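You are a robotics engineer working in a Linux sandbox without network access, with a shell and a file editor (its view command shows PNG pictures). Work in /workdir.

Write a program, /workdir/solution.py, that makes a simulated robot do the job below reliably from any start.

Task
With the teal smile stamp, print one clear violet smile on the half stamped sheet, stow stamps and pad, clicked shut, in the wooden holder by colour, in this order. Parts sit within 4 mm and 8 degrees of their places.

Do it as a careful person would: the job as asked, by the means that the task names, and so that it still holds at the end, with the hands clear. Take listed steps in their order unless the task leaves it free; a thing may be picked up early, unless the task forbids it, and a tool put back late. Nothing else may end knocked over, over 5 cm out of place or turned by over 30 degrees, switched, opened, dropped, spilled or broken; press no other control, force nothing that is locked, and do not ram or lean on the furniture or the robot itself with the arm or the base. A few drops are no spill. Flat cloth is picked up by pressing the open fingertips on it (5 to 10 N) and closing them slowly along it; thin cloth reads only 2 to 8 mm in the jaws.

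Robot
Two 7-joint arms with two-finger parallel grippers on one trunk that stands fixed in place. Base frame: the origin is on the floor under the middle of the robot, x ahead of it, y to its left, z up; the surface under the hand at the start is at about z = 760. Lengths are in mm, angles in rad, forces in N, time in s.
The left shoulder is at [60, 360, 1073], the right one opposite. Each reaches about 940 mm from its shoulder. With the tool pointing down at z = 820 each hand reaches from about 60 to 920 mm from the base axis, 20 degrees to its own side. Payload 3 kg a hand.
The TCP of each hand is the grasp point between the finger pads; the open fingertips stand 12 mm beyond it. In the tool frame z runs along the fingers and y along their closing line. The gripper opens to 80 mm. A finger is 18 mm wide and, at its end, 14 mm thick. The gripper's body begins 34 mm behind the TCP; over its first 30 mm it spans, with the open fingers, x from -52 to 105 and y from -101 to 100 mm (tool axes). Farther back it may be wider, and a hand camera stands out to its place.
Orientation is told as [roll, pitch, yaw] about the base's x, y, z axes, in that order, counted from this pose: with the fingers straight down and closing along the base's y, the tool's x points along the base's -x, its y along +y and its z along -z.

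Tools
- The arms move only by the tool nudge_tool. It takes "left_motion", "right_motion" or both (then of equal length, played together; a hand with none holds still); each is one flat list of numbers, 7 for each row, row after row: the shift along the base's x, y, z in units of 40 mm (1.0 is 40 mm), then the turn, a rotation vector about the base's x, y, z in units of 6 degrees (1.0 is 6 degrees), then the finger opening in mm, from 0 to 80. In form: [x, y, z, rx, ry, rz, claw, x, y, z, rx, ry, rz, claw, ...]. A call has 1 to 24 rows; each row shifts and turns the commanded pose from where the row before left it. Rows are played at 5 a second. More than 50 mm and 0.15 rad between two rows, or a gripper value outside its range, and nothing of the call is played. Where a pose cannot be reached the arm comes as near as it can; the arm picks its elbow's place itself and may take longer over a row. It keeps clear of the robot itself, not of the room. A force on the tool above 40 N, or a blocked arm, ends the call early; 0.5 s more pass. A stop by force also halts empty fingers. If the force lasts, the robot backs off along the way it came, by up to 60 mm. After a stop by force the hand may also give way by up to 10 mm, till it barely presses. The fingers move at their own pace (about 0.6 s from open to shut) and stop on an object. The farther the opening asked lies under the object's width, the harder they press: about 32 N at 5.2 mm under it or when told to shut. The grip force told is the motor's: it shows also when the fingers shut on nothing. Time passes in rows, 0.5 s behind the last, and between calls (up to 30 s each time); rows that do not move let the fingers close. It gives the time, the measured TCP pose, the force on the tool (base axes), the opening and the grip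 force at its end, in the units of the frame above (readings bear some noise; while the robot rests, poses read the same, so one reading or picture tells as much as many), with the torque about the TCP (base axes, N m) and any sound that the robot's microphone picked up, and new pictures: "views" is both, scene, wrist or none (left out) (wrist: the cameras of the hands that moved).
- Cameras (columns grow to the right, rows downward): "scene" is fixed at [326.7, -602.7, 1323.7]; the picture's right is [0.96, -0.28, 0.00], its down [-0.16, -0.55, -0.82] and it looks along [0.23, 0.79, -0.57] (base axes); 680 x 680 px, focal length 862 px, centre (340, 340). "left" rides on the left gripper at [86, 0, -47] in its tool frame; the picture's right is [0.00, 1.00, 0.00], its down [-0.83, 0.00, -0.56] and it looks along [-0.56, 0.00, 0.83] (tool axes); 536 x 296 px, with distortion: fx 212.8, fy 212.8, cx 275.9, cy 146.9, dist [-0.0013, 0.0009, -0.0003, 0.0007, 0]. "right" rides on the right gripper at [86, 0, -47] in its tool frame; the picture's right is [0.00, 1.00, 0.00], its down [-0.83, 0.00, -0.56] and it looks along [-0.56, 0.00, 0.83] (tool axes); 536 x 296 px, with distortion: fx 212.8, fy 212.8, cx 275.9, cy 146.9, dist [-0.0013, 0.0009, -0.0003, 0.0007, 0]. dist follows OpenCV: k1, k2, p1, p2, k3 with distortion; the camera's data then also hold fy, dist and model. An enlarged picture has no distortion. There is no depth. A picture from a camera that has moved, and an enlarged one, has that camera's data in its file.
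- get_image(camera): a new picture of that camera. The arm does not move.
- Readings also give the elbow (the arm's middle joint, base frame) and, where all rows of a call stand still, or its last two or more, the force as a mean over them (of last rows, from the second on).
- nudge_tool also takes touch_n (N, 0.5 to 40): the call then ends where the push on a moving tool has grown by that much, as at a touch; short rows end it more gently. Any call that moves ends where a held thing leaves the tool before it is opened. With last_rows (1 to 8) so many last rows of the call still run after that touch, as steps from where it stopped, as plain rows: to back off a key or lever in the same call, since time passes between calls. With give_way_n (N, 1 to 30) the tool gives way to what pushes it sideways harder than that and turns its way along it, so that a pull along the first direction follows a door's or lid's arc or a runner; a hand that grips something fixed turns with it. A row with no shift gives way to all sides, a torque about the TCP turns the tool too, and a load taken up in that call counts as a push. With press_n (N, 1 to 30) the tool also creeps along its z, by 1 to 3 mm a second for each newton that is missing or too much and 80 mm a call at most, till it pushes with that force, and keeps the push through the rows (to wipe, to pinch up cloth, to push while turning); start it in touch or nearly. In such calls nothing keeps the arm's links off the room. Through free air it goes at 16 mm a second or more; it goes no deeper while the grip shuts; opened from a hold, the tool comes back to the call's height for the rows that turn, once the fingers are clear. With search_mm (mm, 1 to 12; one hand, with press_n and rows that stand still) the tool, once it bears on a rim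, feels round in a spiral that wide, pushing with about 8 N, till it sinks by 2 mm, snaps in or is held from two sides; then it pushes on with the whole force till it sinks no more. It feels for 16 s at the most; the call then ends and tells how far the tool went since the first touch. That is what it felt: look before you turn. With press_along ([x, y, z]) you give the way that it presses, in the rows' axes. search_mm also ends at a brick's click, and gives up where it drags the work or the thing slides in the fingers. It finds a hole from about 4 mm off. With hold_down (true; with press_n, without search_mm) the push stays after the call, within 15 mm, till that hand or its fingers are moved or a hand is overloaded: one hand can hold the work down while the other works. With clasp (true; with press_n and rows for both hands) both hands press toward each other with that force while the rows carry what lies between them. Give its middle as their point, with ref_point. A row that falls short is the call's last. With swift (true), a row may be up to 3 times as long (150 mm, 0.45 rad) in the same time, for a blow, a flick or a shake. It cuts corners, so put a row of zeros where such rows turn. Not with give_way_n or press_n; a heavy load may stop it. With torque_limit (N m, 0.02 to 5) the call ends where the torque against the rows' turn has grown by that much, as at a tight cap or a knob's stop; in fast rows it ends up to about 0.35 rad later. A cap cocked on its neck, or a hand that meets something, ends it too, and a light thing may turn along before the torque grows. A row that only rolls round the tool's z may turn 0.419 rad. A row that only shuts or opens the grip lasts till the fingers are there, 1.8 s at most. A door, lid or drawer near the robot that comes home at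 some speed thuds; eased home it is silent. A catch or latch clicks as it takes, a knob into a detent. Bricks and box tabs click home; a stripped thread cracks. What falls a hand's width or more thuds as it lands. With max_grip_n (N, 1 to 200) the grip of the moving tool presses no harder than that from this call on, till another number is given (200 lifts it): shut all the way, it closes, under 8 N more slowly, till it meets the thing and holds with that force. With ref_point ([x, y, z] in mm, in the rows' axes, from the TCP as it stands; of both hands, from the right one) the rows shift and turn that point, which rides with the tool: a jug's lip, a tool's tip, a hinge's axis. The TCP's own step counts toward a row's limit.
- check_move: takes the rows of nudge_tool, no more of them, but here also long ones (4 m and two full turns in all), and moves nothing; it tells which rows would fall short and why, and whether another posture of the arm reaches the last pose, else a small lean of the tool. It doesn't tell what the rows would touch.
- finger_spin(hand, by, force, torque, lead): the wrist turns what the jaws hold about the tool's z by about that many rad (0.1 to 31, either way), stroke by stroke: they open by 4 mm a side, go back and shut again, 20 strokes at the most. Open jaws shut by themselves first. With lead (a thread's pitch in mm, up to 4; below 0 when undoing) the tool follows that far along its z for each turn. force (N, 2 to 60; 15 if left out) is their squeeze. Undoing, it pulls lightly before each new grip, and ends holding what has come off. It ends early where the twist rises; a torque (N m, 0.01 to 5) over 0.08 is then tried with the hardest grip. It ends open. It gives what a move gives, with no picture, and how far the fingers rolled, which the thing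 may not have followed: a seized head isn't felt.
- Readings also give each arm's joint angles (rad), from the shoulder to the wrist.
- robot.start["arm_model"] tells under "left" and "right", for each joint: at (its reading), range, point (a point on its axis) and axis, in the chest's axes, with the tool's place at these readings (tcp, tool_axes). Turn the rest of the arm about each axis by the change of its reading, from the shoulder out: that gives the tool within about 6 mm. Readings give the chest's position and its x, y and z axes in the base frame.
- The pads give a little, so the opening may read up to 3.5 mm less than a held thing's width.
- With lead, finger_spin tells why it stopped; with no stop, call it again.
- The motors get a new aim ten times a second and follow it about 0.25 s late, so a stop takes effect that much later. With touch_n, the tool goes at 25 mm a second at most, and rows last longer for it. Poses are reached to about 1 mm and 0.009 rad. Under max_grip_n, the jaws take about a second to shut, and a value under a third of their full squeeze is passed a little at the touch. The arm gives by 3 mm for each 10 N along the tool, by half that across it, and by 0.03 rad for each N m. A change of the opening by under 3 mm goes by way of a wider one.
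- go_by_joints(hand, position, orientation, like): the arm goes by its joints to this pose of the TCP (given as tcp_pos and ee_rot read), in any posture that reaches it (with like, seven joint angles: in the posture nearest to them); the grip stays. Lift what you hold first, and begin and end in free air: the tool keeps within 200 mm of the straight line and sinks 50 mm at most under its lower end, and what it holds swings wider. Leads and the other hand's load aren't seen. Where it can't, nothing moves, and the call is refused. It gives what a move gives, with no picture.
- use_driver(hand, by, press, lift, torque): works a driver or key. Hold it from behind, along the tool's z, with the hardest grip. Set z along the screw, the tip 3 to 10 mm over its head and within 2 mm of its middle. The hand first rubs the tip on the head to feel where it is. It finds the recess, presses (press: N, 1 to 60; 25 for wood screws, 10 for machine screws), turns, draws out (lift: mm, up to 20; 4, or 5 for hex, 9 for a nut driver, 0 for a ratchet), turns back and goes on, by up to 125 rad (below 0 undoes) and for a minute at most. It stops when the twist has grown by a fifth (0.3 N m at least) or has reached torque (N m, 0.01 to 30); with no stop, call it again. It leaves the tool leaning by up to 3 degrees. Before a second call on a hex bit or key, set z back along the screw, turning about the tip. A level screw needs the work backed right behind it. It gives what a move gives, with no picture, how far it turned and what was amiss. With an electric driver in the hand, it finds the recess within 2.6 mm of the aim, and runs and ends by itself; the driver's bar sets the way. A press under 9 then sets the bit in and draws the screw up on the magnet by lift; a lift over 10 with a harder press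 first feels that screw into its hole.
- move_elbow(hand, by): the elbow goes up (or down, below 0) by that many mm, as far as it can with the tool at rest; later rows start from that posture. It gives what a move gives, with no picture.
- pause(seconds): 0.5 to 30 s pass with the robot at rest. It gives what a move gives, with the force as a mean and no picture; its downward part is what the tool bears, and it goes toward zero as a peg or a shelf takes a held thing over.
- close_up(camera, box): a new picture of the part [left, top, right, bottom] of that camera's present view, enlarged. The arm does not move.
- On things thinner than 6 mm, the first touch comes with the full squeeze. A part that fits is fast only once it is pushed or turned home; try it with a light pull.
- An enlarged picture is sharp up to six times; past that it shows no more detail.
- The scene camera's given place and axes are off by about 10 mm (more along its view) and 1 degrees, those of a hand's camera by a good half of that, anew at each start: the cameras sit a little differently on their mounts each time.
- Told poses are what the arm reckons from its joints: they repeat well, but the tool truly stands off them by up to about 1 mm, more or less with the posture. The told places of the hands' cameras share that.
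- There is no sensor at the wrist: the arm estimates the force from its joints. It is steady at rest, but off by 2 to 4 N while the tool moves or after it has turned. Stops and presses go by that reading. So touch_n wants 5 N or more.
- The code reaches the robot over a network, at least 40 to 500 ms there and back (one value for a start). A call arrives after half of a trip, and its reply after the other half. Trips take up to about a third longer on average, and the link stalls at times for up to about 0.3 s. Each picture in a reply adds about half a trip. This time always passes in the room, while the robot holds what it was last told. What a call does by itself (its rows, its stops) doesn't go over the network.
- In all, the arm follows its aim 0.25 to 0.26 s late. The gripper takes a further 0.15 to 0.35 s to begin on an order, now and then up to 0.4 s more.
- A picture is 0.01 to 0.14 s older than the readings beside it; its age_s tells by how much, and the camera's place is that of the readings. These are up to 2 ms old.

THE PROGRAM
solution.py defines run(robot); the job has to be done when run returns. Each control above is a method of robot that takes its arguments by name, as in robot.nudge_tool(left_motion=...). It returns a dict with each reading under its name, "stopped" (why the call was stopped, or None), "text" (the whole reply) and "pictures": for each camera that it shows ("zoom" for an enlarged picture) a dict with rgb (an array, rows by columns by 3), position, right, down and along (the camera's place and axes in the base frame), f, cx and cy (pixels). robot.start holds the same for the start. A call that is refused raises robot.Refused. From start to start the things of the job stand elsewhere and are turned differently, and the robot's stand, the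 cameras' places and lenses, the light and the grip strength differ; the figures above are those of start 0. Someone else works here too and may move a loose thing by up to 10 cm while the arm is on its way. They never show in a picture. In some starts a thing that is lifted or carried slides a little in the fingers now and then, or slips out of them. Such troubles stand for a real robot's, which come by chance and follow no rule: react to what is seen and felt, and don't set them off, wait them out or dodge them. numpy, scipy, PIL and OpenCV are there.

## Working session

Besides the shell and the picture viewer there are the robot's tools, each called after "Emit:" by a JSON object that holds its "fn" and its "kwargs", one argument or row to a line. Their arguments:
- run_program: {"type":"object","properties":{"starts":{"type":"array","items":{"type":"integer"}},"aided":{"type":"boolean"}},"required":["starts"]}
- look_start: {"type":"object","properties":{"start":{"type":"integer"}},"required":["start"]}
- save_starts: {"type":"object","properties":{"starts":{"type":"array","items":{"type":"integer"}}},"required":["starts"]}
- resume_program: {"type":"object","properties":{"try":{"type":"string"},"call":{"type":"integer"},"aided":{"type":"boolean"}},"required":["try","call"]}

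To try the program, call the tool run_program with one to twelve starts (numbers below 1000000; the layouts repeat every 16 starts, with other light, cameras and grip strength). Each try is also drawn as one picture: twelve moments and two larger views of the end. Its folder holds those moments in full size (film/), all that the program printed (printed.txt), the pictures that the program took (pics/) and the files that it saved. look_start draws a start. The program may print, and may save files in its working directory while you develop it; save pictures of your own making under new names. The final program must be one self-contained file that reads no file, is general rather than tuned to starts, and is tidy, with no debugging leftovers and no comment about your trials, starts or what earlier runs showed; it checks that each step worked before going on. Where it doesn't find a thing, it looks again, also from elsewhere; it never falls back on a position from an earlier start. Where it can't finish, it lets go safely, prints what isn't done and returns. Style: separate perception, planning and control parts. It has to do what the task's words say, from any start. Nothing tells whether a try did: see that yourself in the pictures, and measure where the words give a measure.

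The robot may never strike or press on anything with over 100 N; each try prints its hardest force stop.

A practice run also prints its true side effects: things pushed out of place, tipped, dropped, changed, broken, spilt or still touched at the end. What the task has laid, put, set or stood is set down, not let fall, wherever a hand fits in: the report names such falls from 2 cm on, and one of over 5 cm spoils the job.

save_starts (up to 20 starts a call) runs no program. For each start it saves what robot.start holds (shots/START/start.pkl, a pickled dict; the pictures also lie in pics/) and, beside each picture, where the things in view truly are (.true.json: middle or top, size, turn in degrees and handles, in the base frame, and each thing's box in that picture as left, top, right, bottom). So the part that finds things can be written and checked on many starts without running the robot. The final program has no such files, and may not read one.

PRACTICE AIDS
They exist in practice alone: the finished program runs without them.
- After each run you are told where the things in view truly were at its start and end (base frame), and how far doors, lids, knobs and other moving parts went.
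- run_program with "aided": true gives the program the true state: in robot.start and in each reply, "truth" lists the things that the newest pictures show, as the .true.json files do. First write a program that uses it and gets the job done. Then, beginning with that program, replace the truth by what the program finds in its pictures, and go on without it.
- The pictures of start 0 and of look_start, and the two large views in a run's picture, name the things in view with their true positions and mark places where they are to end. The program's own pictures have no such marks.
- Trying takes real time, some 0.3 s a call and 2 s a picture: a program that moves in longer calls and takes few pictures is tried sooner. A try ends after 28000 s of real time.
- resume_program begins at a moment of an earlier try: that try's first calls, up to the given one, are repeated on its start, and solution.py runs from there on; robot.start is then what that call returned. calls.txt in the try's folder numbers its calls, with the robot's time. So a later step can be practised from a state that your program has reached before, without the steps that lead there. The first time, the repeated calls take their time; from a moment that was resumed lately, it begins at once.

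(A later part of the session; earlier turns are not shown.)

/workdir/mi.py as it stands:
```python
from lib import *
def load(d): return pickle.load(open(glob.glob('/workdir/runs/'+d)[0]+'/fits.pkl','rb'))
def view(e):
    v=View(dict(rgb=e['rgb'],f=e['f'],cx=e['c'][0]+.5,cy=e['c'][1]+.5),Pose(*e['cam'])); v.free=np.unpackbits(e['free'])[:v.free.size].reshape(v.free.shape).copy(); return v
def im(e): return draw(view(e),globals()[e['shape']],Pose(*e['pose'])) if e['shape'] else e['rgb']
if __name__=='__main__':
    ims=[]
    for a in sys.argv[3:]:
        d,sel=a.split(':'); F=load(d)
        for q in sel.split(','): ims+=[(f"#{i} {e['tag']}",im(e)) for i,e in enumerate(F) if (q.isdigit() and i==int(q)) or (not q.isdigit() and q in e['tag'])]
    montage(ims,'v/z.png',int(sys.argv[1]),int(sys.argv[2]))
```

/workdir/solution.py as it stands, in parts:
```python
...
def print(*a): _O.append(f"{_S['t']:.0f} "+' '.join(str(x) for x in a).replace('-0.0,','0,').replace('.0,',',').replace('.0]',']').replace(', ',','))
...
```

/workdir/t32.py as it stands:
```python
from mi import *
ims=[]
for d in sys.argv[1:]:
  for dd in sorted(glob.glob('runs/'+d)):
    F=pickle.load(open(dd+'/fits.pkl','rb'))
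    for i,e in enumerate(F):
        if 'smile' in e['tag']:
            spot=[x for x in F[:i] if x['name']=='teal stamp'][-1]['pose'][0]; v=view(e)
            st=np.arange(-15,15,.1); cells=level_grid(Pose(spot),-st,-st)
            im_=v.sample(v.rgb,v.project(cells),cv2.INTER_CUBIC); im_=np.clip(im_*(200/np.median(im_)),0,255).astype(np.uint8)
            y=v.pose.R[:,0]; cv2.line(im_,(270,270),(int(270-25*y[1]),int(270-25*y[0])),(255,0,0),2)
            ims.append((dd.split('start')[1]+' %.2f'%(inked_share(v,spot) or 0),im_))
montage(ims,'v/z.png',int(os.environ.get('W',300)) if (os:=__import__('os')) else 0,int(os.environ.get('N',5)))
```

```bash
cd /workdir; cat src/60_job.py; cat src/40_control.py
```

```text
# ======================================================================================
# The job
# ======================================================================================


class Kit:
    """Two parts that click together, and the place in the holder where the whole belongs.

    overgrip: how much too deep the top part is carried for the click; force: what the click takes at the most.
    """

    BACK_TO_FRONT_PRICE = 5

    def __init__(self, name, top, bottom, whole, seat, holder, home, force, opening, overgrip=0.0):
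        self.name, self.top, self.bottom, self.whole = name, top, bottom, whole
        self.seat, self.holder, self.home = seat, holder, home
        self.force, self.opening, self.overgrip = force, opening, overgrip
        self.symmetry = top.looks.symmetry
        self.prices = np.array([0, self.BACK_TO_FRONT_PRICE]) if self.symmetry else 0

    def seat_site(self):
        goals = turned((self.bottom.pose @ self.seat).raised(self.overgrip), self.symmetry)
        return Site(self.bottom, goals, self.prices, self.opening - 6, True)

    def home_site(self, part=Pose()):
        goals = [goal @ part for goal in turned(self.holder.pose @ self.home, self.symmetry)]
        return Site(self.holder, goals, self.prices, self.opening, True)

    @property
    def sites_of_top(self):
        """The sites that one grip on the top part is to serve."""
        return [self.seat_site] + ([] if self.overgrip else [partial(self.home_site, self.seat)])


def stamp_kit(colour, holder):
    stamp, shut = (Item(f"{colour} stamp", stamp_looks(colour, shape), stamp_grips(), 36, (11, 27))
                   for shape in (STAMP, SHUT_STAMP))
    cover = Thing(f"{colour} cover", cover_looks(colour))
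    return Kit(f"{colour} stamp", stamp, cover, shut, Pose(COVER_FLOOR * UP), holder, RINGS[colour], 11, 30)


def pad_kit(holder):
    lid = Item("lid", LID_LOOKS, box_grips(3), 72, (55, 62))
    shut = Item("pad", SHUT_PAD_LOOKS, box_grips(9.6, LID_SEAT.p[1]), 74, (55, 66))
    return Kit("pad", lid, Thing("pad", PAD_LOOKS), shut, LID_SEAT, holder, FRAME, 15, 68, overgrip=3.0)


class Job:
    """The steps of the job in their order. A step that finds an earlier one undone strikes it from the done ones."""

    ATTEMPTS, SECONDS = 7, 2400
    FIND, INK, PRESS, CHECK = "find a blank place", "ink the teal stamp", "print the smile", "check the print"
    CLEAR_PRINT = (0.12, 0.62)

    def __init__(self, robot):
        self.holder, self.sheet = Thing("holder", HOLDER_LOOKS), Thing("sheet", SHEET_LOOKS)
        self.kits = [stamp_kit(colour, self.holder) for colour in COLOURS] + [pad_kit(self.holder)]
        self.stamp, self.pad = self.kits[0].top, self.kits[-1].bottom
        self.things = [self.holder, self.pad, *(kit.top for kit in self.kits[::-1]),
                       *(kit.bottom for kit in self.kits[:-1]), self.sheet]
        self.worker = Worker(robot, self.things)
        self.spots, self.mark, self.smears, self.misses = NOTHING, None, 0, 0
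        self.steps = {self.FIND: self.find_blank_place, self.INK: self.ink, self.PRESS: self.press,
                      self.CHECK: self.check_print}
        for kit in self.kits:
            self.steps[f"shut the {kit.name}"] = partial(self.shut, kit)
            self.steps[f"stow the {kit.name}"] = partial(self.stow, kit)
        self.steps["check the holder"] = self.check_holder
        self.done = set()

    # ---- the print

    def ink_site(self):
        return Site(self.pad, turned(Pose(self.pad.pose(FELT_MIDDLE)), 0), 0, 20, True)

    def print_site(self):
        free = self.worker.room.table_gap(self.spots[:, None] + circle(16, 5), self.stamp).min(1) > 4
        return Site(None, turned(Pose(self.spots[free.argmax()]), 0), 0, self.stamp.opening, True)

    def find_blank_place(self):
        worker = self.worker
        if worker.room.corner is None:
            worker.calibrate()
            worker.room.corner = worker.table_corner()
        worker.use("right")
        worker.survey()
        for yaw in (None, np.pi, np.pi / 2, 0):
            if yaw is None or worker.view_from_above(self.sheet.pose.p, 330, yaw):
                pose, score, view = worker.examine(self.sheet, self.sheet.pose)
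                if score > LIKELY and view.shows(pose(SHEET_LOOKS.marks[0][1])).mean() > 0.8:
                    self.spots = pose(blank_spots(view, pose))
                    if len(self.spots):
                        return
        self.sheet.lose(self.sheet.pose.p)
        raise Trouble("the sheet shows no blank place")

    def ink(self):
        tool, _ = self.worker.bring(self.stamp, self.ink_site, [self.print_site])
        arm = self.worker.arm
        self.stamp.inked_on = self.pad
        arm.home_in(tool.raised(4), (7, 3, 0))
        above = arm.touch_down(tool, 5)
        if abs(above) > 3.5:
            raise Trouble("the stamp did not meet the pad at its height")
        above = arm.press(11, rows=8).p[2] - tool.p[2] - 0.6
        arm.grip = arm.grip.shifted(-above * arm.pose.R[2])
        self.worker.rise()

    def press(self):
        """Stand the stamp on the sheet and push on its top: standing free, it sits flat and does not drag the paper."""
        worker, stamp = self.worker, self.stamp
        tool, _ = worker.bring(stamp, self.print_site)
        worker.arm.home_in(tool.raised(2), (10, 6, 3, 0))
        worker.release(stamp.opening)
        _, tool = worker.approach(stamp, pushing_grips, 0)
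        arm, hull = worker.arm, stamp.pose(stamp.shape.hull)
        if stamp.pose.tilt > 0.1:
            raise Trouble("the stamp did not stay upright")
        if not is_blank(arm.close_up(stamp.pose.p[None], 24).without([hull]), stamp.pose.p):
            self.done.discard(self.FIND)
            raise Trouble("the stamp does not stand on blank paper")
        arm.home_in(tool.raised(2.5), (12, 8, 5, 2.5, 0))
        self.mark = Thing("print", cover_looks("violet"), stamp.pose)
        self.done.add(self.PRESS)
        arm.dab(tool.p[2], 9 + 3 * self.misses)

    def look_at_print(self):
        """With the stamp lifted off it: the share of the print's place that is inked."""
        worker, spot = self.worker, self.mark.pose.p
        for attempt in range(4):
            if attempt:
                worker.look_past_load(self.mark, anew=attempt > 1)
            share = inked_share(worker.arm.close_up(spot[None], 34), spot)
            if share is not None:
                return share
        raise Trouble("the print is not to be seen")

    def check_print(self):
        worker = self.worker
        if worker.arm.held is not self.stamp:
            worker.pick(self.stamp, self.kits[0].sites_of_top)
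        share = self.look_at_print()
        if share < self.CLEAR_PRINT[0]:
            worker.arm.wiggle()
            share = self.look_at_print()
        if share < self.CLEAR_PRINT[0]:
            self.misses += 1
            self.done -= {self.INK, self.PRESS}
            raise Trouble("the stamp left no print")
        if share > self.CLEAR_PRINT[1]:
            self.smears += 1
            if self.smears == 1:
                self.done -= {self.FIND, self.INK, self.PRESS}
                raise Trouble("the print is smeared")
            print("not done: a clear print; the second one is smeared too")

    # ---- shutting and stowing

    def shut(self, kit):
        """Press the top part home on the bottom one, and make sure that this comes up with it."""
        worker = self.worker
        worker.bring(kit.top, kit.seat_site, kit.sites_of_top[1:])
        arm, link, bottom = worker.arm, worker.link, kit.bottom
        if bottom.looks.plain:
            bottom.put(pin_down(arm.close_up(bottom.pose(bottom.shape.hull), 9), bottom.looks, bottom.pose))
        tool = worker.tool_for(kit.seat_site(), arm.grip)
        arm.home_in(tool.raised(8 - kit.overgrip))
        link.sounds.clear()
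        arm.touch_down(tool, 1.0)
        if kit.overgrip:
            arm.grip_higher(kit.overgrip)
        above = arm.press(8).p[2] - tool.p[2]
        if above < 1.8 + kit.overgrip:
            above = arm.press(kit.force).p[2] - tool.p[2]
        if not link.heard("snap", "click"):
            arm.sound_grip = None if kit.overgrip else arm.sound_grip
            raise Trouble(f"the {kit.name} did not click shut; it stopped {above:.1f} mm over its seat")
        self.join(kit, bottom.pose if kit.symmetry else tool @ arm.grip @ kit.seat.inverse(), tool)
        if kit.overgrip:
            worker.release(kit.opening)
            worker.pick(kit.whole, [kit.home_site])
        worker.look_past_load(bottom)
        if worker.confirm(bottom):
            self.part(kit)
            raise Trouble(f"the {bottom.name} stayed on the table")

    def join(self, kit, pose, tool):
        """Take note that the held top part and the bottom one are now one thing, at this pose of the tool."""
        self.things[:] = [thing for thing in self.things if thing not in (kit.top, kit.bottom)] + [kit.whole]
        self.worker.arm.hold(kit.whole, tool.inverse() @ pose)
        self.done.add(f"shut the {kit.name}")

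    def part(self, kit):
        """Take note that the two parts have come apart."""
        arm = self.worker.arm
        self.things[:] = [thing for thing in self.things if thing is not kit.whole] + [kit.top, kit.bottom]
        for thing in (kit.top, kit.bottom, kit.whole):
            thing.lose(arm.pose.p)
        if arm.held is kit.whole:
            arm.hold(kit.top, arm.grip @ kit.seat, sound=False)
        self.done.discard(f"shut the {kit.name}")

    def check_shut(self, kit):
        if self.worker.link.heard("pop"):
            self.part(kit)
            raise Trouble(f"the {kit.name} popped open")

    def stow(self, kit):
        worker, item = self.worker, kit.whole
        self.check_shut(kit)
        tool, visit = worker.bring(item, kit.home_site)
        self.check_shut(kit)
        arm = worker.arm
        arm.home_in(tool.raised(11))
        if arm.touch_down(tool, 3) > 2.5 and arm.feel_way_in(tool) > 3:
            raise Trouble(f"the {kit.name} did not go down into its place")
        worker.release(kit.opening)
        arm.move(visit.look.at_height(max(visit.look.p[2], arm.aim.p[2])))
        self.check_shut(kit)
        self.check_home(kit)

    def check_home(self, kit):
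        """Make sure by sight that a kit sits in its place in the holder."""
        worker, item = self.worker, kit.whole
        self.holder.riders.pop(item, None)
        expected, home = item.pose, self.holder.pose(kit.home.p)
        if not worker.confirm(item):
            view = worker.arm.picture()
            item.lose(expected.p)
            if not worker.search(view, item, thorough=False) and colour_match(view, item.looks, expected) > 0.5:
                item.put(expected)
        if item.pose is None or np.linalg.norm(item.pose.p - home) > 4.5:
            self.done.discard(f"stow the {kit.name}")
            raise Trouble(f"the {kit.name} is not in its place")
        self.holder.riders[item] = self.holder.pose.inverse() @ Pose(home, item.pose.R)

    def check_holder(self):
        self.worker.view_from_above(self.holder.pose.p, 250, self.worker.arm.aim.yaw + np.pi)
        self.worker.confirm(self.holder)
        for kit in self.kits:
            self.check_home(kit)

    # ---- the whole

    def open_steps(self):
        return [name for name in self.steps if name not in self.done]

    def work(self):
        """Do the first open step again and again, until none is left, one has failed too often or time is up."""
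        failures, link = Counter(), self.worker.link
        while self.open_steps() and max(failures.values(), default=0) < self.ATTEMPTS and link.seconds < self.SECONDS:
            name = self.open_steps()[0]
            try:
                self.steps[name]()
                self.done.add(name)
                print("done:", name)
            except Trouble as trouble:
                print(f"{name}: {trouble}")
                failures[name] += trouble.attempts
                self.worker.recover(regrip=failures[name] % 2 == 0)


def run(robot):
    job = Job(robot)
    try:
        job.work()
    finally:
        if job.worker.room.corner is not None:
            job.worker.withdraw()
        if job.open_steps():
            print("not done:", ", ".join(job.open_steps()))


# ======================================================================================
# Control
# ======================================================================================


class Trouble(Exception):
    """A step did not work out. That uses up so many of its attempts."""

    attempts = 1


class NotFound(Trouble):
    """A search from all places was in vain."""

    attempts = 4


class Link:
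    """Passes calls to the robot and keeps its newest readings and what it heard."""

    def __init__(self, robot):
        self.robot, self.readings, self.sounds = robot, robot.start, []

    def call(self, control, **arguments):
        try:
            reply = getattr(self.robot, control)(**arguments)
        except self.robot.Refused as refusal:
            raise Trouble(f"the robot refused {control}: {refusal}") from refusal
        if "left_tcp_pos" in reply:
            self.readings = reply
        if reply.get("heard"):
            self.sounds.append(str(reply["heard"]))
        return reply

    @property
    def seconds(self):
        return self.readings["t"] - self.robot.start["t"]

    def heard(self, *words):
        return any(word in sound for word in words for sound in self.sounds)


class Arm:
    """One arm with its gripper and camera, and what it holds."""

    ROWS = 24
    GIVE_PER_NEWTON = 0.45
    PLUCK_RISE = 1.5

    def __init__(self, link, name):
        start = link.readings
        self.link, self.name = link, name
        self.chain = Chain(start["arm_model"][name], Pose(start["chest position"], np.array(start["chest axes"]).T))
        self.lens = start["pictures"][name]
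        self.mount = self.told_mount = self.pose.inverse() @ camera_pose(self.lens)
        self.aim, self.opening = self.pose, 80.0
        self.held, self.grip, self.sound_grip, self.held_width = None, None, None, 0.0

    def reading(self, what):
        return np.array(self.link.readings[f"{self.name}_{what}"], float)

    @property
    def pose(self):
        return Pose(self.reading("tcp_pos"), Rotation.from_euler("xyz", self.reading("ee_rot")).as_matrix() @ FINGERS_DOWN)

    @property
    def joints(self):
        return self.reading("joint angles")

    @property
    def width(self):
        return float(self.reading("width"))

    @property
    def grip_changed(self):
        """Whether the jaws tell that the held thing has moved since it was last seen in them."""
        return self.held is not None and abs(self.width - self.held_width) > 0.7

    @property
    def load(self):
        return self.grip(self.held.shape.hull) if self.held else NOTHING

    def _masked(self, picture, hide_load):
        view = View(picture, self.pose @ self.mount)
        for points in np.split(finger_points(self.width), 2) + ([self.load] if self.held and hide_load else []):
            view.hide(self.pose(points))
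        return view

    def picture(self):
        return self._masked(self.link.call("get_image", camera=self.name)["pictures"][self.name], True)

    def _enlarge(self, tool_points):
        size = np.array(self.lens["rgb"].shape[1::-1])
        local = self.mount.inverse()(tool_points)
        pixels = np.clip(local[:, :2] / np.maximum(local[:, 2:], 1) * self.lens["f"] + [self.lens["cx"], self.lens["cy"]], 0, size)
        half = size * max(*np.ptp(pixels, axis=0) / size, 1 / 6) / 2
        middle = np.clip((pixels.min(0) + pixels.max(0)) / 2, half, size - half)
        box = [int(value) for value in np.r_[middle - half, middle + half]]
        return self.link.call("close_up", camera=self.name, box=box)["pictures"]["zoom"]

    def close_up(self, points, margin, hide_load=True):
        around = (points[:, None] + grid(both_ways(margin), both_ways(margin), [0])).reshape(-1, 3)
        return self._masked(self._enlarge(self.pose.inverse()(around)), hide_load)

    def calibrate(self):
        """Find the camera's true place from the open fingers; the first look frames the second. Tells whether it worked."""
        for _ in range(2):
            pictures = [self._enlarge(grid(both_ways(20), [32 * side, 72 * side], [0])) for side in (-1, 1)]
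            mount, support = find_mount(pictures, self.told_mount, self.width)
            if support > 0.7:
                self.mount = mount
        return support > 0.88

    def _after_move(self, reply, may_touch):
        """Check how a move ended. Tells whether it ended in a touch."""
        short = any("out of reach" in key for key in reply)
        if reply["stopped"] or short:
            self.link.call("pause", seconds=0.6)
            self.aim = self.pose
        if self.held and self.width < 0.5 * self.held_width:
            thing, self.held = self.held, None
            thing.lose((self.pose @ self.grip).p)
            with suppress(Trouble):
                self.open(12)
            raise Trouble(f"the {thing.name} slipped out of the fingers")
        if short:
            raise Trouble(f"the {self.name} arm fell short of its aim")
        if reply["stopped"] and not may_touch:
            raise Trouble(f"the {self.name} arm was stopped: {reply['stopped']}")
        return bool(reply["stopped"])

    def _play(self, poses, **options):
        """Aim at one pose in each row. Tells whether that ended in a touch."""
        for first in range(0, len(poses), self.ROWS):
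            motion = []
            for pose in poses[first:first + self.ROWS]:
                motion += [*(pose.p - self.aim.p) / 40, *np.degrees(turn_between(self.aim.R, pose.R)) / 6, self.opening]
                self.aim = pose
            reply = self.link.call("nudge_tool", **{f"{self.name}_motion": [float(value) for value in motion]}, **options)
            if self._after_move(reply, "touch_n" in options or "search_mm" in options):
                return True
        return False

    def move(self, goal, step=30.0, rest=1, **options):
        """Move on a straight line, step mm in each row, then stand for some rows. Tells whether it ended in a touch."""
        shift, twist = goal.p - self.aim.p, turn_between(self.aim.R, goal.R)
        count = int(np.ceil(max(np.linalg.norm(shift) / step, np.linalg.norm(twist) / 0.1) - 1e-6))
        poses = [Pose(self.aim.p + part * shift, turn(part * twist) @ self.aim.R) for part in np.linspace(0, 1, count + 1)]
        return self._play(poses[1:] + [goal] * rest, **options)

    def swing(self, joints, pose=None):
        """Move on a straight line of the joints, in parts short enough to keep the tool near its own line."""
        start = self.joints
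        parts = max(1, int(np.ceil((np.abs(joints - start) / ([1.0] * 6 + [2.0])).max())))
        for part in range(1, parts + 1):
            q = start + (joints - start) * part / parts
            posture = self.chain.forward(q[None])
            goal = pose if pose is not None and part == parts else Pose(posture.p[0], posture.R[0])
            angles = Rotation.from_matrix(goal.R @ FINGERS_DOWN).as_euler("xyz")
            reply = self.link.call("go_by_joints", hand=self.name, position=goal.p.tolist(),
                                   orientation=angles.tolist(), like=q.tolist())
            self.aim = goal
            self._after_move(reply, False)

    def home_in(self, goal, heights=(9, 6, 3, 0)):
        """Come down to a pose in free air in steps, each of which makes up for the miss of the one before."""
        shift, twist = np.zeros(3), np.zeros(3)
        for height in heights:
            if self.move(Pose(goal.p + height * UP + shift, turn(twist) @ goal.R), 5, touch_n=12):
                raise Trouble(f"the {self.name} hand met something on its way down")
            if self.grip_changed:
                raise Trouble(f"the {self.held.name} slid in the fingers")
            shift += 0.6 * np.clip(goal.p + height * UP - self.pose.p, -3, 3)
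            twist += 0.6 * turn_between(self.pose.R, goal.R)

    def touch_down(self, goal, beyond):
        """Sink to a pose, and a little beyond, until something is felt. Gives the height left above the pose."""
        sideways = 0.5 * (goal.p - self.pose.p) * [1, 1, 0]
        self.move(self.aim.shifted(sideways).raised(goal.p[2] - self.pose.p[2] - beyond), 1, touch_n=6)
        return self.pose.p[2] - goal.p[2]

    def feel_way_in(self, goal):
        """From a touch on a rim, feel round until the load sinks past it. Gives the height left above the pose."""
        self.move(self.aim, rest=3, press_n=6, search_mm=5, press_along=[0, 0, -1])
        return self.pose.p[2] - goal.p[2]

    @property
    def _outward(self):
        """A pressing tool creeps this way, away from its shoulder, by a third of what the arm gives."""
        return unit((self.aim.p - self.chain.shoulder) * [1, 1, 0])

    def press(self, force, rows=6):
        """From a touch, press down and ease off again. Gives the tool's pose under the force."""
        way = unit(-UP - self._outward / 3)
        self.move(self.aim, rest=rows, press_n=force, press_along=way.tolist())
        pressed = self.pose
        self.aim = Pose(pressed.p + self.GIVE_PER_NEWTON * force * way, self.aim.R)
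        self.move(Pose(pressed.p, self.aim.R), 3, rest=0)
        return pressed

    def dab(self, level, force):
        """From just above a level, give one short and straight push of about this force, and rise again."""
        touching = self.aim.raised(level - self.pose.p[2])
        way, tip = -UP - self._outward / 3, 0.001 * np.cross(UP, self._outward)
        depths = self.GIVE_PER_NEWTON * force * np.array([0, 1, 1, -0.8])
        self._play([Pose(touching.p + depth * way, turn(depth * tip) @ touching.R) for depth in depths]
                   + [touching.raised(12)])

    def lift(self, height):
        """Rise straight up, gently at first, and take the aim anew in free air."""
        self.move(self.aim.raised(12), 4, rest=2)
        self.aim = self.pose
        if height > 12:
            self.move(self.aim.raised(height - 12), 20, rest=0)

    def wiggle(self):
        self._play([Pose(self.aim.p, turn(yaw * UP) @ self.aim.R) for yaw in 0.13 * np.array([1, 2, 1, 0, -1, -2, -1, 0] * 2)])

    def open(self, opening):
        self.held, self.opening = None, float(opening)
        self.move(self.aim, rest=3)

    def hold(self, item, grip, sound=True):
        """Take note of what the fingers hold, and how. A sound grip is known well enough to fit the item anywhere."""
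        self.held, self.held_width, self.grip, self.sound_grip = item, self.width, grip, grip if sound else None

    def grip_higher(self, height):
        """Loosen the fingers on an item that rests on something, and take hold of it so much higher."""
        item, place = self.held, self.pose @ self.grip
        self.open(self.width + 5)
        self.move(self.aim.raised(height), 2)
        self.opening = 0.0
        self.move(self.aim, rest=3)
        self.hold(item, self.pose.inverse() @ place)

    def grasp(self, slowly):
        """Shut the fingers and take what they hold just off its support."""
        self.opening = 0.0
        if slowly:
            with suppress(Trouble):
                self.move(self.aim, rest=5, max_grip_n=6)
        self._play([self.aim.raised(height) for height in (0, 0, 0, 3, 3)], max_grip_n=200)

    def pluck(self):
        """Shut the fingers while they rise, so that a thing leaves its support as soon as it is held."""
        self.opening = 0.0
        self.move(self.aim.raised(7), 1, max_grip_n=200)
```

```bash
cd /workdir; W=220 python3 t32.py '063_*'; ls v | head -30; ls runs | tail -15
```

```text
o.png
scene0.png
scene1.png
scene2.png
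scene3.png
y.png
z.png
060_start233
061_start231
062_start224
063_start234
063_start235
063_start236
063_start237
063_start238
063_start239
063_start240
063_start241
063_start242
063_start243
063_start244
063_start245
```

```bash
cd /workdir; cat t32.py; ls -la v; cat mk.sh; cat ex/dbg.py
```

```text
from mi import *
ims=[]
for d in sys.argv[1:]:
  for dd in sorted(glob.glob('runs/'+d)):
    F=pickle.load(open(dd+'/fits.pkl','rb'))
    for i,e in enumerate(F):
        if 'smile' in e['tag']:
            spot=[x for x in F[:i] if x['name']=='teal stamp'][-1]['pose'][0]; v=view(e)
            st=np.arange(-15,15,.1); cells=level_grid(Pose(spot),-st,-st)
            im_=v.sample(v.rgb,v.project(cells),cv2.INTER_CUBIC); im_=np.clip(im_*(200/np.median(im_)),0,255).astype(np.uint8)
            y=v.pose.R[:,0]; cv2.line(im_,(270,270),(int(270-25*y[1]),int(270-25*y[0])),(255,0,0),2)
            ims.append((dd.split('start')[1]+' %.2f'%(inked_share(v,spot) or 0),im_))
montage(ims,'v/z.png',int(os.environ.get('W',300)) if (os:=__import__('os')) else 0,int(os.environ.get('N',5)))
total 13660
drwxr-xr-x  2 agent agent    4096 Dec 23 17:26 .
drwxr-xr-x 10 agent agent    4096 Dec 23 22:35 ..
-rw-r--r--  1 agent agent 1626769 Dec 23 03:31 o.png
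-rw-r--r--  1 agent agent 2534816 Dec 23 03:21 scene0.png
-rw-r--r--  1 agent agent 2686329 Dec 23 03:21 scene1.png
-rw-r--r--  1 agent agent 2704753 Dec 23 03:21 scene2.png
-rw-r--r--  1 agent agent 2452464 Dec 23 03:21 scene3.png
-rw-r--r--  1 agent agent 1235227 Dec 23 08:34 y.png
-rw-r--r--  1 agent agent  728197 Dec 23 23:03 z.png
#!/bin/bash
cat src/*.py $1 > solution.py && python3 -c "import solution"


# ---- development hooks
import pickle,builtins,time,traceback,sys
_SHORT={'teal smile stamp':'teal stamp','pink wink stamp':'pink stamp','cream heart stamp':'cream stamp','cover of the teal stamp':'teal cover','cover of the pink stamp':'pink cover','cover of the cream stamp':'cream cover','violet ink pad':'pad','lid of the violet ink pad':'lid','wooden stamp holder':'holder','half stamped sheet':'sheet'}
_T={}; _F=[]; _O=[]; _S={'t':0}
def print(*a): _O.append(f"{_S['t']:.0f} "+' '.join(str(x) for x in a).replace('-0.0,','0,').replace('.0,',',').replace('.0]',']').replace(', ',','))
def _sh(p): return np.round(p.p,1).tolist(),np.round(Rotation.from_matrix(p.R).as_euler('xyz',degrees=True),1).tolist()
def _hook(owner,name,after):
    old=getattr(owner,name) if owner else globals()[name]
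    def new(*a,**k):
        r=old(*a,**k); after(r,*a,**k); return r
    setattr(owner,name,new) if owner else globals().__setitem__(name,new)
def _call(r,s,control,**k):
    _S['t']=r.get('t',_S['t'])
    for t in r.get('truth') or []: _T[_SHORT.get(t['name'],t['name'])]=t
    if r.get('heard'): print('   heard',r['heard'])
    if r.get('stopped') and 'as was asked' not in r['stopped']: print('!! STOP',control,r['stopped'][:200])
_hook(Link,'call',_call)
def _tr(n): t=_T.get(n); return (t['centre'],t.get('yaw'),t.get('tilt')) if t else ''
def _keep(tag,v,name=None,pose=None,shape=None):
    _F.append(dict(tag=f"{_S['t']:.0f} {tag}",rgb=v.rgb,f=v.f,c=v.centre,cam=(v.pose.p,v.pose.R),free=np.packbits(v.free),name=name,pose=pose and (pose.p,pose.R),shape=next((k for k,x in globals().items() if x is shape and k.isupper()),None),truth=dict(_T)))
def _ex(r,s,thing,guess,*a,**k):
    p,sc,v=r; _keep(('' if sc>.5 else 'NO ')+thing.name,v,thing.name,p,thing.shape); _F[-1].update(guess=(guess.p,guess.R))
    print('   #%d'%(len(_F)-1),'see' if sc>.5 else 'NOT',thing.name,*_sh(p),'d %.1f sc %.2f col %.2f'%(np.linalg.norm(p.p-guess.p),sc,colour_match(v,thing.looks,p)),_tr(thing.name))
_hook(Worker,'examine',_ex)
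_hook(None,'pin_down',lambda r,v,L,p: (_keep('pin',v,'pad',r,L.shape),print('   #%d pin'%(len(_F)-1),r is not p,np.round(r.p-p.p,1).tolist(),_tr('pad'))))
_hook(None,'is_blank',lambda r,v,spot: (_keep('blank',v),print('   blank',r)))
_hook(Worker,'_aside_visit',lambda r,s,o: print('aside',s.arm.held.name,*_sh(r[0].goals[r[1].goal])))
_hook(Worker,'release',lambda r,s,o: print('   released'))
_hook(Arm,'picture',lambda r,s: _keep('wide',r))
_hook(None,'inked_share',lambda r,v,spot: (_keep('smile',v),print('inked',r and round(float(r),2))))
_hook(None,'find_mount',lambda r,*a: print('   mount',*_sh(r[0]),'%.2f'%r[1]))
_hook(None,'find_corner',lambda r,*a: print('   corner',r and _sh(r)))
_hook(Planner,'choose_grip',lambda r,s,t,*a,**k: print('   grip',t.name,r and (r[0],int(round(np.degrees(np.arcsin(-r[1].inverse().R[2,0])))),np.round(r[1].inverse().p).tolist(),r[2])))
_hook(Arm,'touch_down',lambda r,s,goal,*a,**k: print('   touch',np.round(s.pose.p-goal.p,1).tolist(),'w',s.width,_tr(s.held.name) if s.held else ''))
_hook(Arm,'press',lambda r,s,f,*a,**k: print('   press',f,np.round(r.p,1).tolist(),_tr(s.held.name) if s.held else ''))
def _ih(r,v,shape,g,down,doubt):
    n=r or g; _keep('held',v,'held',n,shape); _F[-1].update(before=(g.p,g.R),down=down)
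    if r is not g or doubt: print('SLID #%d'%(len(_F)-1),doubt,r and (np.round(n.p-g.p,1).tolist(),np.round(np.degrees(turn_between(g.R,n.R))).tolist()))
_hook(None,'fit_in_hand',_ih)
_run=run
def run(robot):
    t0=time.process_time()
    try: _run(robot)
    except Exception: print('!! CRASH',traceback.format_exc())
    print('cpu %.0f'%(time.process_time()-t0))
    open('out.txt','w').write('\n'.join(_O)+'\n'); pickle.dump(_F,open('fits.pkl','wb'))
    builtins.print(' | '.join(l[:150] for l in _O if not l.split(' ',1)[1].startswith(('  ','done')))[-900:])
Job.SECONDS=1500
```

View /workdir/v/z.png

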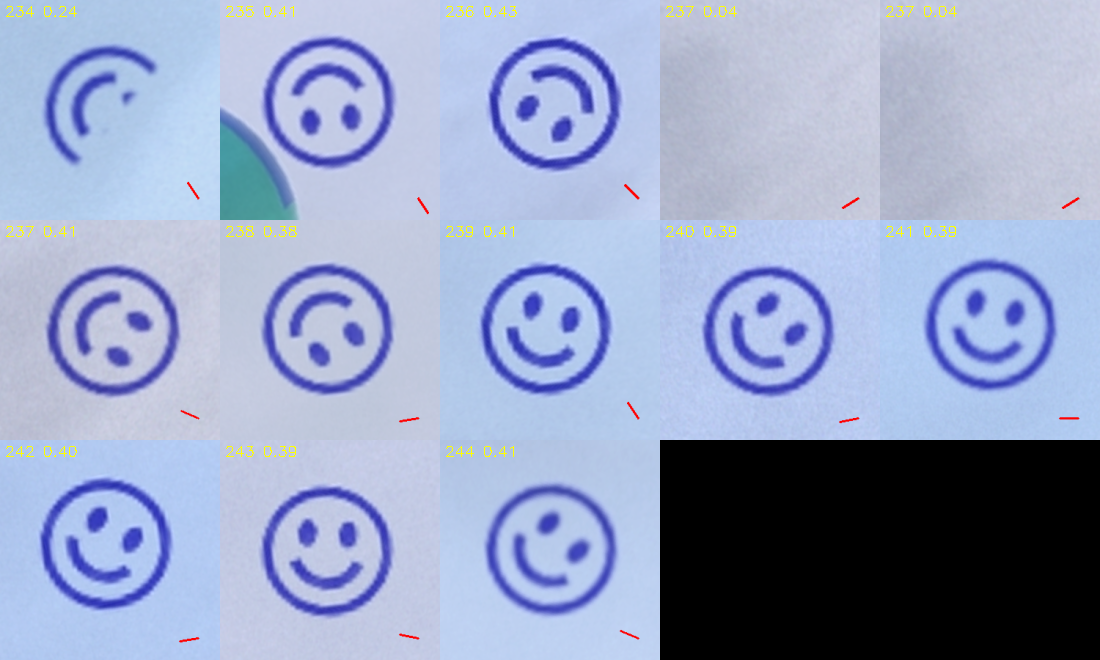

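```bash
cd /workdir; for s in 234 237; do echo == $s; grep -n -B14 -A8 'STOP' runs/063_start$s/out.txt | cut -c1-220; done; ls runs/063_start234; head -5 runs/063_start234/calls.txt
```

```text
== 234
16-15    #11 see cream cover [545,11.2,760] [0,0,0.4] d 1.4 sc 0.91 col 0.99 
17-15    #12 see sheet [677.6,-241.3,760] [0,0,7.2] d 0.7 sc 1.00 col 1.00 
18-15    #13 see sheet [677.6,-241.3,760] [0,0,7.2] d 0.0 sc 1.00 col 1.00 
19-15 done: find a blank place
20-15    grip teal stamp ('right',12,[-1,0,32],3)
21-30    #15 see teal stamp [741.1,37.2,760] [0,0,0.4] d 2.8 sc 1.00 col 1.00 
22-45    #19 see pad [634.1,-58.6,760] [0,0,164.6] d 2.9 sc 0.83 col 0.88 
23-56    touch [0.3,0.4,0.9] w 18.2 
24-60    press 11 [633,-60.6,804.1] 
25-63 done: ink the teal stamp
26-78    released
27-78    grip teal stamp ('right',0,[0,0,52],1)
28-82    #25 see teal stamp [579.9,-306.3,760] [0,0,-0.1] d 1.2 sc 1.00 col 0.88 
29-85    blank True
30:93 !! STOP nudge_tool stopped in row 3 (right hand): the force on the tool passed its limit at 40 N (the readings are from after the stop); the commanded pose is now the measured one
31-94 print the smile: the right arm was stopped: stopped in row 3 (right hand): the force on the tool passed its limit at 40 N (the readings are from after the stop); the commanded pose is now the measured one
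32-97    grip teal stamp ('right',0,[0,0,31],3)
33-102    #29 see teal stamp [578.1,-309.1,760] [0,0,-0.1] d 3.3 sc 0.98 col 1.00 
34-115 inked 0.24
35-115 done: check the print
36-118 SLID #32 False ([0,0,-1.5],[0,0,0])
37-118    #34 see teal cover [595.2,25.9,760] [0,0,0.4] d 4.3 sc 1.00 col 1.00 
38-132    heard snap
== 237
7-10    #2 see holder [783.2,127.5,760] [0,0,-90.1] d 2.3 sc 0.99 col 1.00 
8-10    #3 see pad [586.7,-112.1,760] [0,0,-165.8] d 1.0 sc 1.00 col 1.00 
9-10    #4 see lid [745,-122.1,760] [0,0,9.6] d 2.5 sc 0.96 col 1.00 
10-10    #5 see cream stamp [836,-39.4,760] [0,0,0.2] d 0.6 sc 0.92 col 1.00 
11-10    #6 see pink stamp [660.6,9.6,760] [0,0,0.2] d 2.0 sc 0.91 col 1.00 
12-10    #7 see teal stamp [738.4,-2.5,760] [0,0,0.2] d 1.4 sc 0.98 col 1.00 
13-10    #8 see teal cover [575.6,2,760] [0,0,0.2] d 0.4 sc 0.95 col 1.00 
14-10    #9 see pink cover [679.9,233.5,760] [0,0,0.2] d 0.5 sc 0.94 col 1.00 
15-10    #10 see cream cover [595.9,45.9,760] [0,0,0.2] d 1.4 sc 0.95 col 0.90 
16-10    #11 see sheet [675.1,-290.7,760] [0,0,7.1] d 0.8 sc 1.00 col 1.00 
17-10    #12 see sheet [675,-290.8,760] [0,0,7.1] d 0.1 sc 1.00 col 1.00 
18-10 done: find a blank place
19-10    grip teal stamp ('right',0,[0,0,31],3)
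20-20    #14 see teal stamp [737.3,-1.7,760] [0,0,0.2] d 1.4 sc 1.00 col 1.00 
21:33 !! STOP go_by_joints stopped (right hand): the held thing left the tool; the commanded pose is now the measured one
22-36 ink the teal stamp: the teal stamp slipped out of the fingers
23-40    #17 NOT teal stamp [578.5,-10.9,774.2] [-180,79,-64.7] d 5.8 sc 0.47 col 0.77 
24-40    #18 NOT teal stamp [574.2,-1,760] [0,0,0.2] d 3.0 sc 0.29 col 0.79 
25-40    #19 NOT teal stamp [577.7,-11.4,774.2] [-180,79,-68.2] d 16.3 sc 0.50 col 0.77 
26-40    #20 NOT teal stamp [577.6,-11.4,774.2] [180,79,-68.6] d 23.2 sc 0.44 col 0.77 
27-40    #21 see teal stamp [578,-11.3,774.2] [180,79,-66.4] d 20.7 sc 0.53 col 0.76 
28-40    #22 see teal stamp [578.1,-11.1,774.2] [-180,79,-66.5] d 5.5 sc 0.55 col 0.76 
29-40    #23 NOT teal stamp [574.2,-0.9,760] [0,0,0.2] d 3.1 sc 0.28 col 0.79 
30-40    #24 NOT teal stamp [577.8,-11.4,774.2] [-180,79,-67.4] d 16.1 sc 0.46 col 0.78 
31-40    #25 see teal stamp [577.9,-11.3,774.2] [180,79,-67] d 23.2 sc 0.53 col 0.78 
32-40    #26 see teal stamp [577.7,-11.3,774.2] [180,79,-67.9] d 20.5 sc 0.51 col 0.77 
33-40    #27 see teal stamp [707.1,-31.5,774.2] [180,79,-135.3] d 6.7 sc 0.77 col 1.00 
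34-40    #28 see teal stamp [707,-31.5,774.2] [180,79,-135.4] d 10.0 sc 0.74 col 1.00 
35-40    #29 see teal stamp [707.1,-31.5,774.2] [180,79,-135.2] d 0.1 sc 0.73 col 1.00 
36-40    #30 see teal stamp [706.9,-31.5,774.2] [180,79,-135.4] d 11.3 sc 0.74 col 1.00 
37-40    #31 NOT teal stamp [712.9,-16.9,774.2] [-180,79,88.5] d 11.9 sc 0.26 col 1.00 
38-52    #33 see teal stamp [714.6,-22.9,760] [0,0,0.2] d 1.9 sc 0.98 col 1.00 
39-52    grip teal stamp ('right',0,[0,0,31],3)
40-57    #35 see teal stamp [715.7,-22.6,760] [0,0,0.2] d 1.1 sc 1.00 col 1.00 
41:69 !! STOP go_by_joints stopped (right hand): the held thing left the tool; the commanded pose is now the measured one
42-72 ink the teal stamp: the teal stamp slipped out of the fingers
43-76    #38 see teal stamp [725.2,-37.2,774.2] [180,79,123.7] d 2.1 sc 0.98 col 0.86 
44-76    grip teal stamp ('right',-80,[-8,0,29],1)
45-84    #40 see teal stamp [725.1,-36.8,774.2] [180,79,123.5] d 0.4 sc 0.88 col 1.00 
46-98 aside teal stamp [621.4,-25.7,762.6] [0,16,126]
47-116    touch [0.5,-0.1,0.9] w 18.1 
48-120    released
49-120    grip teal stamp ('right',0,[0,0,31],3)
50-124    #46 see teal stamp [621.8,-27.2,760] [0,0,125.7] d 1.6 sc 0.99 col 1.00 
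51-139    #50 see pad [585.4,-111.5,760] [0,0,-165.9] d 1.4 sc 1.00 col 1.00 
52-148    touch [0.7,0.5,0.8] w 18.1 
53-151    press 11 [586.3,-113.3,803.3] 
54-154 done: ink the teal stamp
55-167    released
56-167    grip teal stamp ('right',0,[0,0,52],1)
57-170    #56 see teal stamp [595.7,-377.1,760] [0,0,-11.4] d 0.7 sc 1.00 col 0.81 
58-172    blank True
59:178 !! STOP nudge_tool stopped in row 3 (right hand): the force on the tool passed its limit at 40 N (the readings are from after the stop); the commanded pose is now the measured one
60-180 print the smile: the right arm was stopped: stopped in row 3 (right hand): the force on the tool passed its limit at 40 N (the readings are from after the stop); the commanded pose is now the measured one
61-182    grip teal stamp ('right',12,[-1,0,32],3)
62-188    #60 see teal stamp [596.9,-377.1,760] [0,0,-11.4] d 1.2 sc 0.99 col 0.93 
63-199 inked 0.04
64-203 inked 0.04
65-203 check the print: the stamp left no print
66-206 SLID #64 False ([-1.2,0.1,-0.8],[0,-1,-0])
67-206    #66 see pad [585.5,-111.7,760] [0,0,-165.9] d 0.2 sc 0.83 col 0.86 
calls.txt
film
film.png
fits.pkl
out.txt
pics
printed.txt
solution.py
1 0.2 s close_up
2 0.5 s close_up
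3 1.1 s close_up
4 1.4 s close_up
5 2.0 s close_up
```

```bash
cd /workdir; cat ex/raw1.py; cat src/15_parts.py; grep -n -A12 'def pushing_grips' src/*.py; grep -n -A14 'def stamp_grips' src/*.py
```

```text
import numpy as np
PROFILE=[0,1,1,-0.8]
def run(robot):
    r=robot.start; p=np.array(r['right_tcp_pos']); UP=np.array([0,0,1.])
    out=(p-[60,-360,0])*[1,1,0]; out/=np.linalg.norm(out)
    way,tip=-UP-out/3,0.001*np.cross(UP,out); t=(812.1-p[2])*UP
    S=[np.zeros(6)]+[np.r_[t+d*way,d*tip] for d in 4.05*np.array(PROFILE)]+[np.r_[t+12*UP,0,0,0]]
    robot.nudge_tool(right_motion=[float(v) for d in np.diff(S,axis=0) for v in (*d[:3]/40,*np.degrees(d[3:])/6,0)])
    n=lambda rows,**k: robot.nudge_tool(right_motion=[float(v) for z,o in rows for v in (0,0,z/40,0,0,0,o)],**k)
    n([(0,36)]*3+[(-8,36)]*4+[(-2.6,36),(0,36)])
    print(n([(1,0)]*7+[(0,0)]+[(20,0)]*3)['right_width'])
    robot.close_up(camera='right',box=[220,90,340,170])


def rectangle(x, y, middle, spacing=20):
    corners = np.array([(x, y, 0), (-x, y, 0), (-x, -y, 0), (x, -y, 0), (x, y, 0)]) + middle
    return Lines(zip(corners, corners[1:]), spacing)


def stamp_body(lift=0.0):
    radii = [9.5, 9.5, 10.3, 12.7, 12.82, 12.85, 12.47, 11.91, 11.24, 10.32, 9.47, 8.63, 7.77, 6.7]
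    heights = np.array([0, 2, 2.1, 5, 6.5, 8, 9.5, 11, 13, 16, 20, 25, 32, 39.8]) + lift
    top = heights[-1]
    return Round(list(zip(radii, heights)), [(5.45, top), (5.45, top - 1.8), (0, top - 1.8)],
                 rims=[(6.7, top), (5.45, top)])


def cover_body():
    return Round([(12.75, 0), (12.75, 5.6)], [(11.3, 5.6), (11.3, 1.7), (0, 1.7)], rims=[(12.75, 5.6), (11.3, 5.6)])


def lid_blocks(y=0.0, z=0.0):
    tabs = [Block((47 * end, 49.5 * end), (y - 28.2, y + 23.6), (z, z + 9.7)) for end in (-1, 1)]
    return [Block(both_ways(47.15), (y - 29.65, y + 29.65), (z + 4, z + 11.25)), *tabs]


def lid_label(y=0.0, z=0.0):
    return rectangle(47.15, 29.65, [0, y, z + 11.25], 2.5)


def pad_blocks():
    y = LID_SEAT.p[1]
    return [Block(both_ways(47.45), both_ways(31.85), (0, 6.15), 1),
            Block(both_ways(44.9), (y - 27.4, y + 27.4), (3, 9.45), 1),
            Block(both_ways(43.2), (y - 25.3, y + 25.3), (5, FELT_TOP))]


def holder_solids():
    solids = [Block(both_ways(75), both_ways(70), (0, BOARD_TOP))]
    for ring in RINGS.values():
        solids.append(Round([(19.2, BOARD_TOP), (19.2, 27.6)], [(14.05, 27.6), (14.05, BOARD_TOP)],
                            ring.p[:2], rims=[(14.05, 27.6)]))
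    x = FRAME.p[0]
    for side in (-1, 1):
        solids.append(Block((x + 33.6 * side, x + 38.6 * side), both_ways(55.7), (BOARD_TOP, 25.3)))
        solids += [Block((x + 38.4 * side, x + 16.2 * side), (50.7 * end, 55.7 * end), (BOARD_TOP, 25.3))
                   for end in (-1, 1)]
    return solids


def finger_lines(opening):
    """The edges of the open fingers that a hand's camera sees, in the tool frame."""
    one = np.array([((8.74, 1, -4.88), (8.74, 7, -4.88)), ((-8.76, 1, -4.8), (-8.76, 7, -4.8)),
                    ((3, -0.1, -4.66), (7.5, -0.1, -4.66)), ((-3, -0.03, -4.56), (-7.5, -0.03, -4.56)),
                    ((8.4, 9.41, -4), (8.4, 9.41, 8)), ((8.4, 14.29, -4), (8.4, 14.24, 8)),
                    ((8.9, 16, -6.1), (8.9, 21.76, -15.1)), ((9, 8.22, -6), (9, 13.9, -15)),
                    ((-9.6, 8.67, -6.1), (-9.7, 11.5, -11.17)), ((7.4, 1, 11.45), (7.4, 8, 11.45))])
    one = one + [0, opening / 2, 0]
    return Lines(np.vstack([one + [0.16, 0.1, 0.1], one * [1, -1, 1] + [-0.22, 0.1, 0.1]]), 0.7)


TABLE_TOP, TABLE_DEPTH = 760.0, 540.0
COLOURS = ("teal", "pink", "cream")
BOARD_TOP, FELT_TOP, COVER_FLOOR = 19.8, 11.4, 2.0
RINGS = {colour: Pose([46.3, y, BOARD_TOP]) for colour, y in zip(COLOURS, (-45.75, 0, 45.75))}
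FRAME = Pose.flat(-33.9, 0, BOARD_TOP, -np.pi / 2)
LID_SEAT = Pose([0, 2.3, 4.0])
FELT_MIDDLE = np.array([0, LID_SEAT.p[1], FELT_TOP])
LYING = np.radians(101)

STAMP, COVER = Shape(stamp_body()), Shape(cover_body())
SHUT_STAMP = Shape(cover_body(), stamp_body(COVER_FLOOR))
LID, PAD = Shape(*lid_blocks(), outline_only=True, label=lid_label()), Shape(*pad_blocks(), outline_only=True)
SHUT_PAD = Shape(pad_blocks()[0], *lid_blocks(*LID_SEAT.p[1:]), outline_only=True, label=lid_label(*LID_SEAT.p[1:]))
HOLDER = Shape(*holder_solids())
SHEET = Shape(Block(both_ways(148.5), both_ways(105), (-0.1, 0.1)))
TABLE_CORNER = Lines([((0, 0, 0), (0, -450, 0)), ((0, 0, 0), (350, 0, 0))], 4)
src/35_plan.py:46:def pushing_grips(stamp):
src/35_plan.py-47-    """The pose in the tool frame of a stamp that has the shut fingertips on its top, if it stands at this pose."""
src/35_plan.py-48-    return [] if stamp.lying else [(0, Pose((STAMP.height + 12.3) * UP, FINGERS_DOWN).inverse())]
src/35_plan.py-49-
src/35_plan.py-50-
src/35_plan.py-51-def box_grips(fingertips, across=0.0):
src/35_plan.py-52-    """Poses in the tool frame of a box that is held across its width, with the fingertips at this height."""
src/35_plan.py-53-    grips = []
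src/35_plan.py-54-    for degrees, along, yaw in itertools.product((0, -12, 12, -24, 24, -36), (0, -20, 20), (0, np.pi)):
src/35_plan.py-55-        lean = np.radians(degrees)
src/35_plan.py-56-        tool = Pose([along, across, fingertips + 12 * np.cos(lean) + 9 * abs(np.sin(lean))], tool_axes(yaw, lean))
src/35_plan.py-57-        grips.append((abs(degrees) / 7 + abs(along) / 8, tool.inverse()))
src/35_plan.py-58-    return grips
src/35_plan.py:22:def stamp_grips():
src/35_plan.py-23-    """Poses of a stamp in the tool frame, each with its price: upright is best, leaning reaches farther."""
src/35_plan.py-24-    grips = []
src/35_plan.py-25-    for degrees, height, depth in [(0, 29, 2), (-12, 29, 3), (12, 29, 3), (-22, 29, 3), (22, 30, 5), (-32, 29, 4),
src/35_plan.py-26-                                   (32, 32, 9), (-40, 31, 9), (-50, 31, 7), (-60, 32, 8)]:
src/35_plan.py-27-        R = tool_axes(0, np.radians(degrees))
src/35_plan.py-28-        grips.append((abs(degrees) / 25 + depth / 10, Pose(height * UP - depth * R[:, 2], R).inverse()))
src/35_plan.py-29-    return grips
src/35_plan.py-30-
src/35_plan.py-31-
src/35_plan.py-32-def lying_grips(shape):
src/35_plan.py-33-    """Poses in the tool frame of a stamp that is taken off its side. Only the first grips can stand it up."""
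src/35_plan.py-34-    righting = [(0, np.pi, 21, 12), (2.5, np.pi, 16, 12)]
src/35_plan.py-35-    shifting = [(6 + abs(degrees) / 15 + abs(below_top - 18) / 8, yaw, degrees, below_top)
src/35_plan.py-36-                for yaw, degrees, below_top in itertools.product((0, np.pi), (0, -18, 18, -36), (18, 8, 28))]
```

```bash
cd /workdir; awk '$2>84 && $2<97' runs/063_start234/calls.txt | cut -c1-250; echo; awk '$2>171 && $2<182' runs/063_start237/calls.txt | cut -c1-250; cat ex/e26.py
```

```text
75 84.8 s nudge_tool
76 85.0 s get_image
77 85.4 s close_up
78 87.3 s nudge_tool
79 88.4 s nudge_tool
80 89.5 s nudge_tool
81 90.7 s nudge_tool
82 91.8 s nudge_tool
83 93.0 s nudge_tool
84 94.3 s pause
85 96.0 s nudge_tool

157 172.0 s nudge_tool
158 172.0 s get_image
159 172.1 s close_up
160 173.7 s nudge_tool
161 174.6 s nudge_tool
162 175.6 s nudge_tool
163 176.5 s nudge_tool
164 177.4 s nudge_tool
165 178.5 s nudge_tool
166 179.6 s pause
167 181.2 s nudge_tool
168 181.9 s nudge_tool
def _sheet():
    t=_T['sheet']; c=np.array(t['own_corners'],float); a=(c[2]+c[3]-c[0]-c[1]); b=c[0]+c[3]-c[1]-c[2]; a=a*297+np.array([b[1],-b[0],0])*210; return Pose.flat(*c.mean(0)[:2],760,np.arctan2(a[1],a[0]))
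_G={}
_hook(Planner,'choose_grip',lambda r,s,t,*a,**k: _G.update(g=r and (r[0][0],int(round(np.degrees(np.arcsin(-r[1].inverse().R[2,0])))))))
_hook(Arm,'touch_down',lambda r,s,goal,*a: _G.update(z=goal.p[2]))
_hook(Arm,'press',lambda r,s,*a,**k: print('above %.1f'%(r.p[2]-_G['z']-.6)))
def _run(robot):
    job=Job(robot); w=job.worker; job.find_blank_place(); st=job.stamp; ALL=st.grips
    g=np.random.default_rng()
    for k,xy in enumerate(grid([-122,-92],np.linspace(-75,75,5),[0])):
        xy=xy+[g.uniform(-2,2),g.uniform(-4,4),0]
        try:
            job.spots=_sheet()([xy]); st.grips=ALL; job.ink()
            tool,_=w.bring(st,job.print_site); w.arm.home_in(tool.raised(2),(10,6,3,0)); w.release(st.opening)
            _,tool=w.approach(st,pushing_grips,0); p=st.pose.p.copy(); S=_sheet(); arm=w.arm
            arm.home_in(tool.raised(2.5),(8,5,2.5,0)); arm.dab(tool.p[2],9); arm.picture(); S1=_sheet()
            st.grips=[[ALL[6]],[ALL[7]],ALL[:1],[ALL[7]],ALL[3:5],ALL[5:6],ALL[1:3]][k%7]
            w.pick(st,[job.ink_site]); mode=_G['g']
            for a in range(2):
                if a: w.look_past_load(Thing('p',cover_looks('violet'),Pose(p)))
                v=w.arm.close_up(p[None],30); sh=inked_share(v,p); _O.pop()
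                if sh is not None: break
            _F[-1].update(mode=mode,spot=p)
            print('%s%d'%mode,'%.2f'%(sh or 0),'mv %.0f %.0f'%(np.linalg.norm(S1(xy)-S(xy)),np.linalg.norm(_sheet()(xy)-S1(xy))),w.arm.width); w.check_grip()
        except NotFound: break
        except Trouble as e: print(str(e)[:60]); w.recover(False)
        if _S['t']>900: break
```

```bash
cd /workdir; cat > ex/raw2.py <<'E'
import numpy as np
UP=np.array([0,0,1.])
def run(robot):
    r=robot.start; p=np.array(r['right_tcp_pos']); L=[]
    out=(p-[60,-360,0])*[1,1,0]; out/=np.linalg.norm(out)
    def st():
        t=[t for t in robot.get_image(camera='right')['truth'] if t['name']=='teal smile stamp'][0]; return np.round(t['centre'],1).tolist(),t.get('tilt')
    print(p,r['right_ee_rot'],r['right_width'],r['right_gripper_force'],st())
    def dab(prof,dz=0):
        way,tip=-UP-out/3,0.001*np.cross(UP,out); t=(812.1+dz-p[2])*UP
        S=[np.zeros(6)]+[np.r_[t+d*way,d*tip] for d in 4.05*np.array(prof)]+[np.zeros(6)]*2
        return robot.nudge_tool(right_motion=[float(v) for d in np.diff(S,axis=0) for v in (*d[:3]/40,*np.degrees(d[3:])/6,0)])
    def back(r):
        for _ in range(2):
            r=robot.pause(seconds=0.6); d=p-r['right_tcp_pos']; r=robot.nudge_tool(right_motion=[*map(float,d/40),0,0,0,0]+[0]*7)
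    r=dab([0,1,1,-.8]); print(r['text'][:1500]); print(st())
    if r['stopped']: back(r)
    for prof in ([0,1,1,-.8],[0,.5,1,1,-.8]):
        o=[]
        for dz in (0,0,-.3,.3,-.6,.6):
            r=dab(prof,dz); o.append(r['stopped'] and r['stopped'][:90])
            if r['stopped']: back(r)
        print(prof,o,st(),r['right_tcp_pos'])
E
cp ex/raw2.py solution.py
```

```text
(no output)
```

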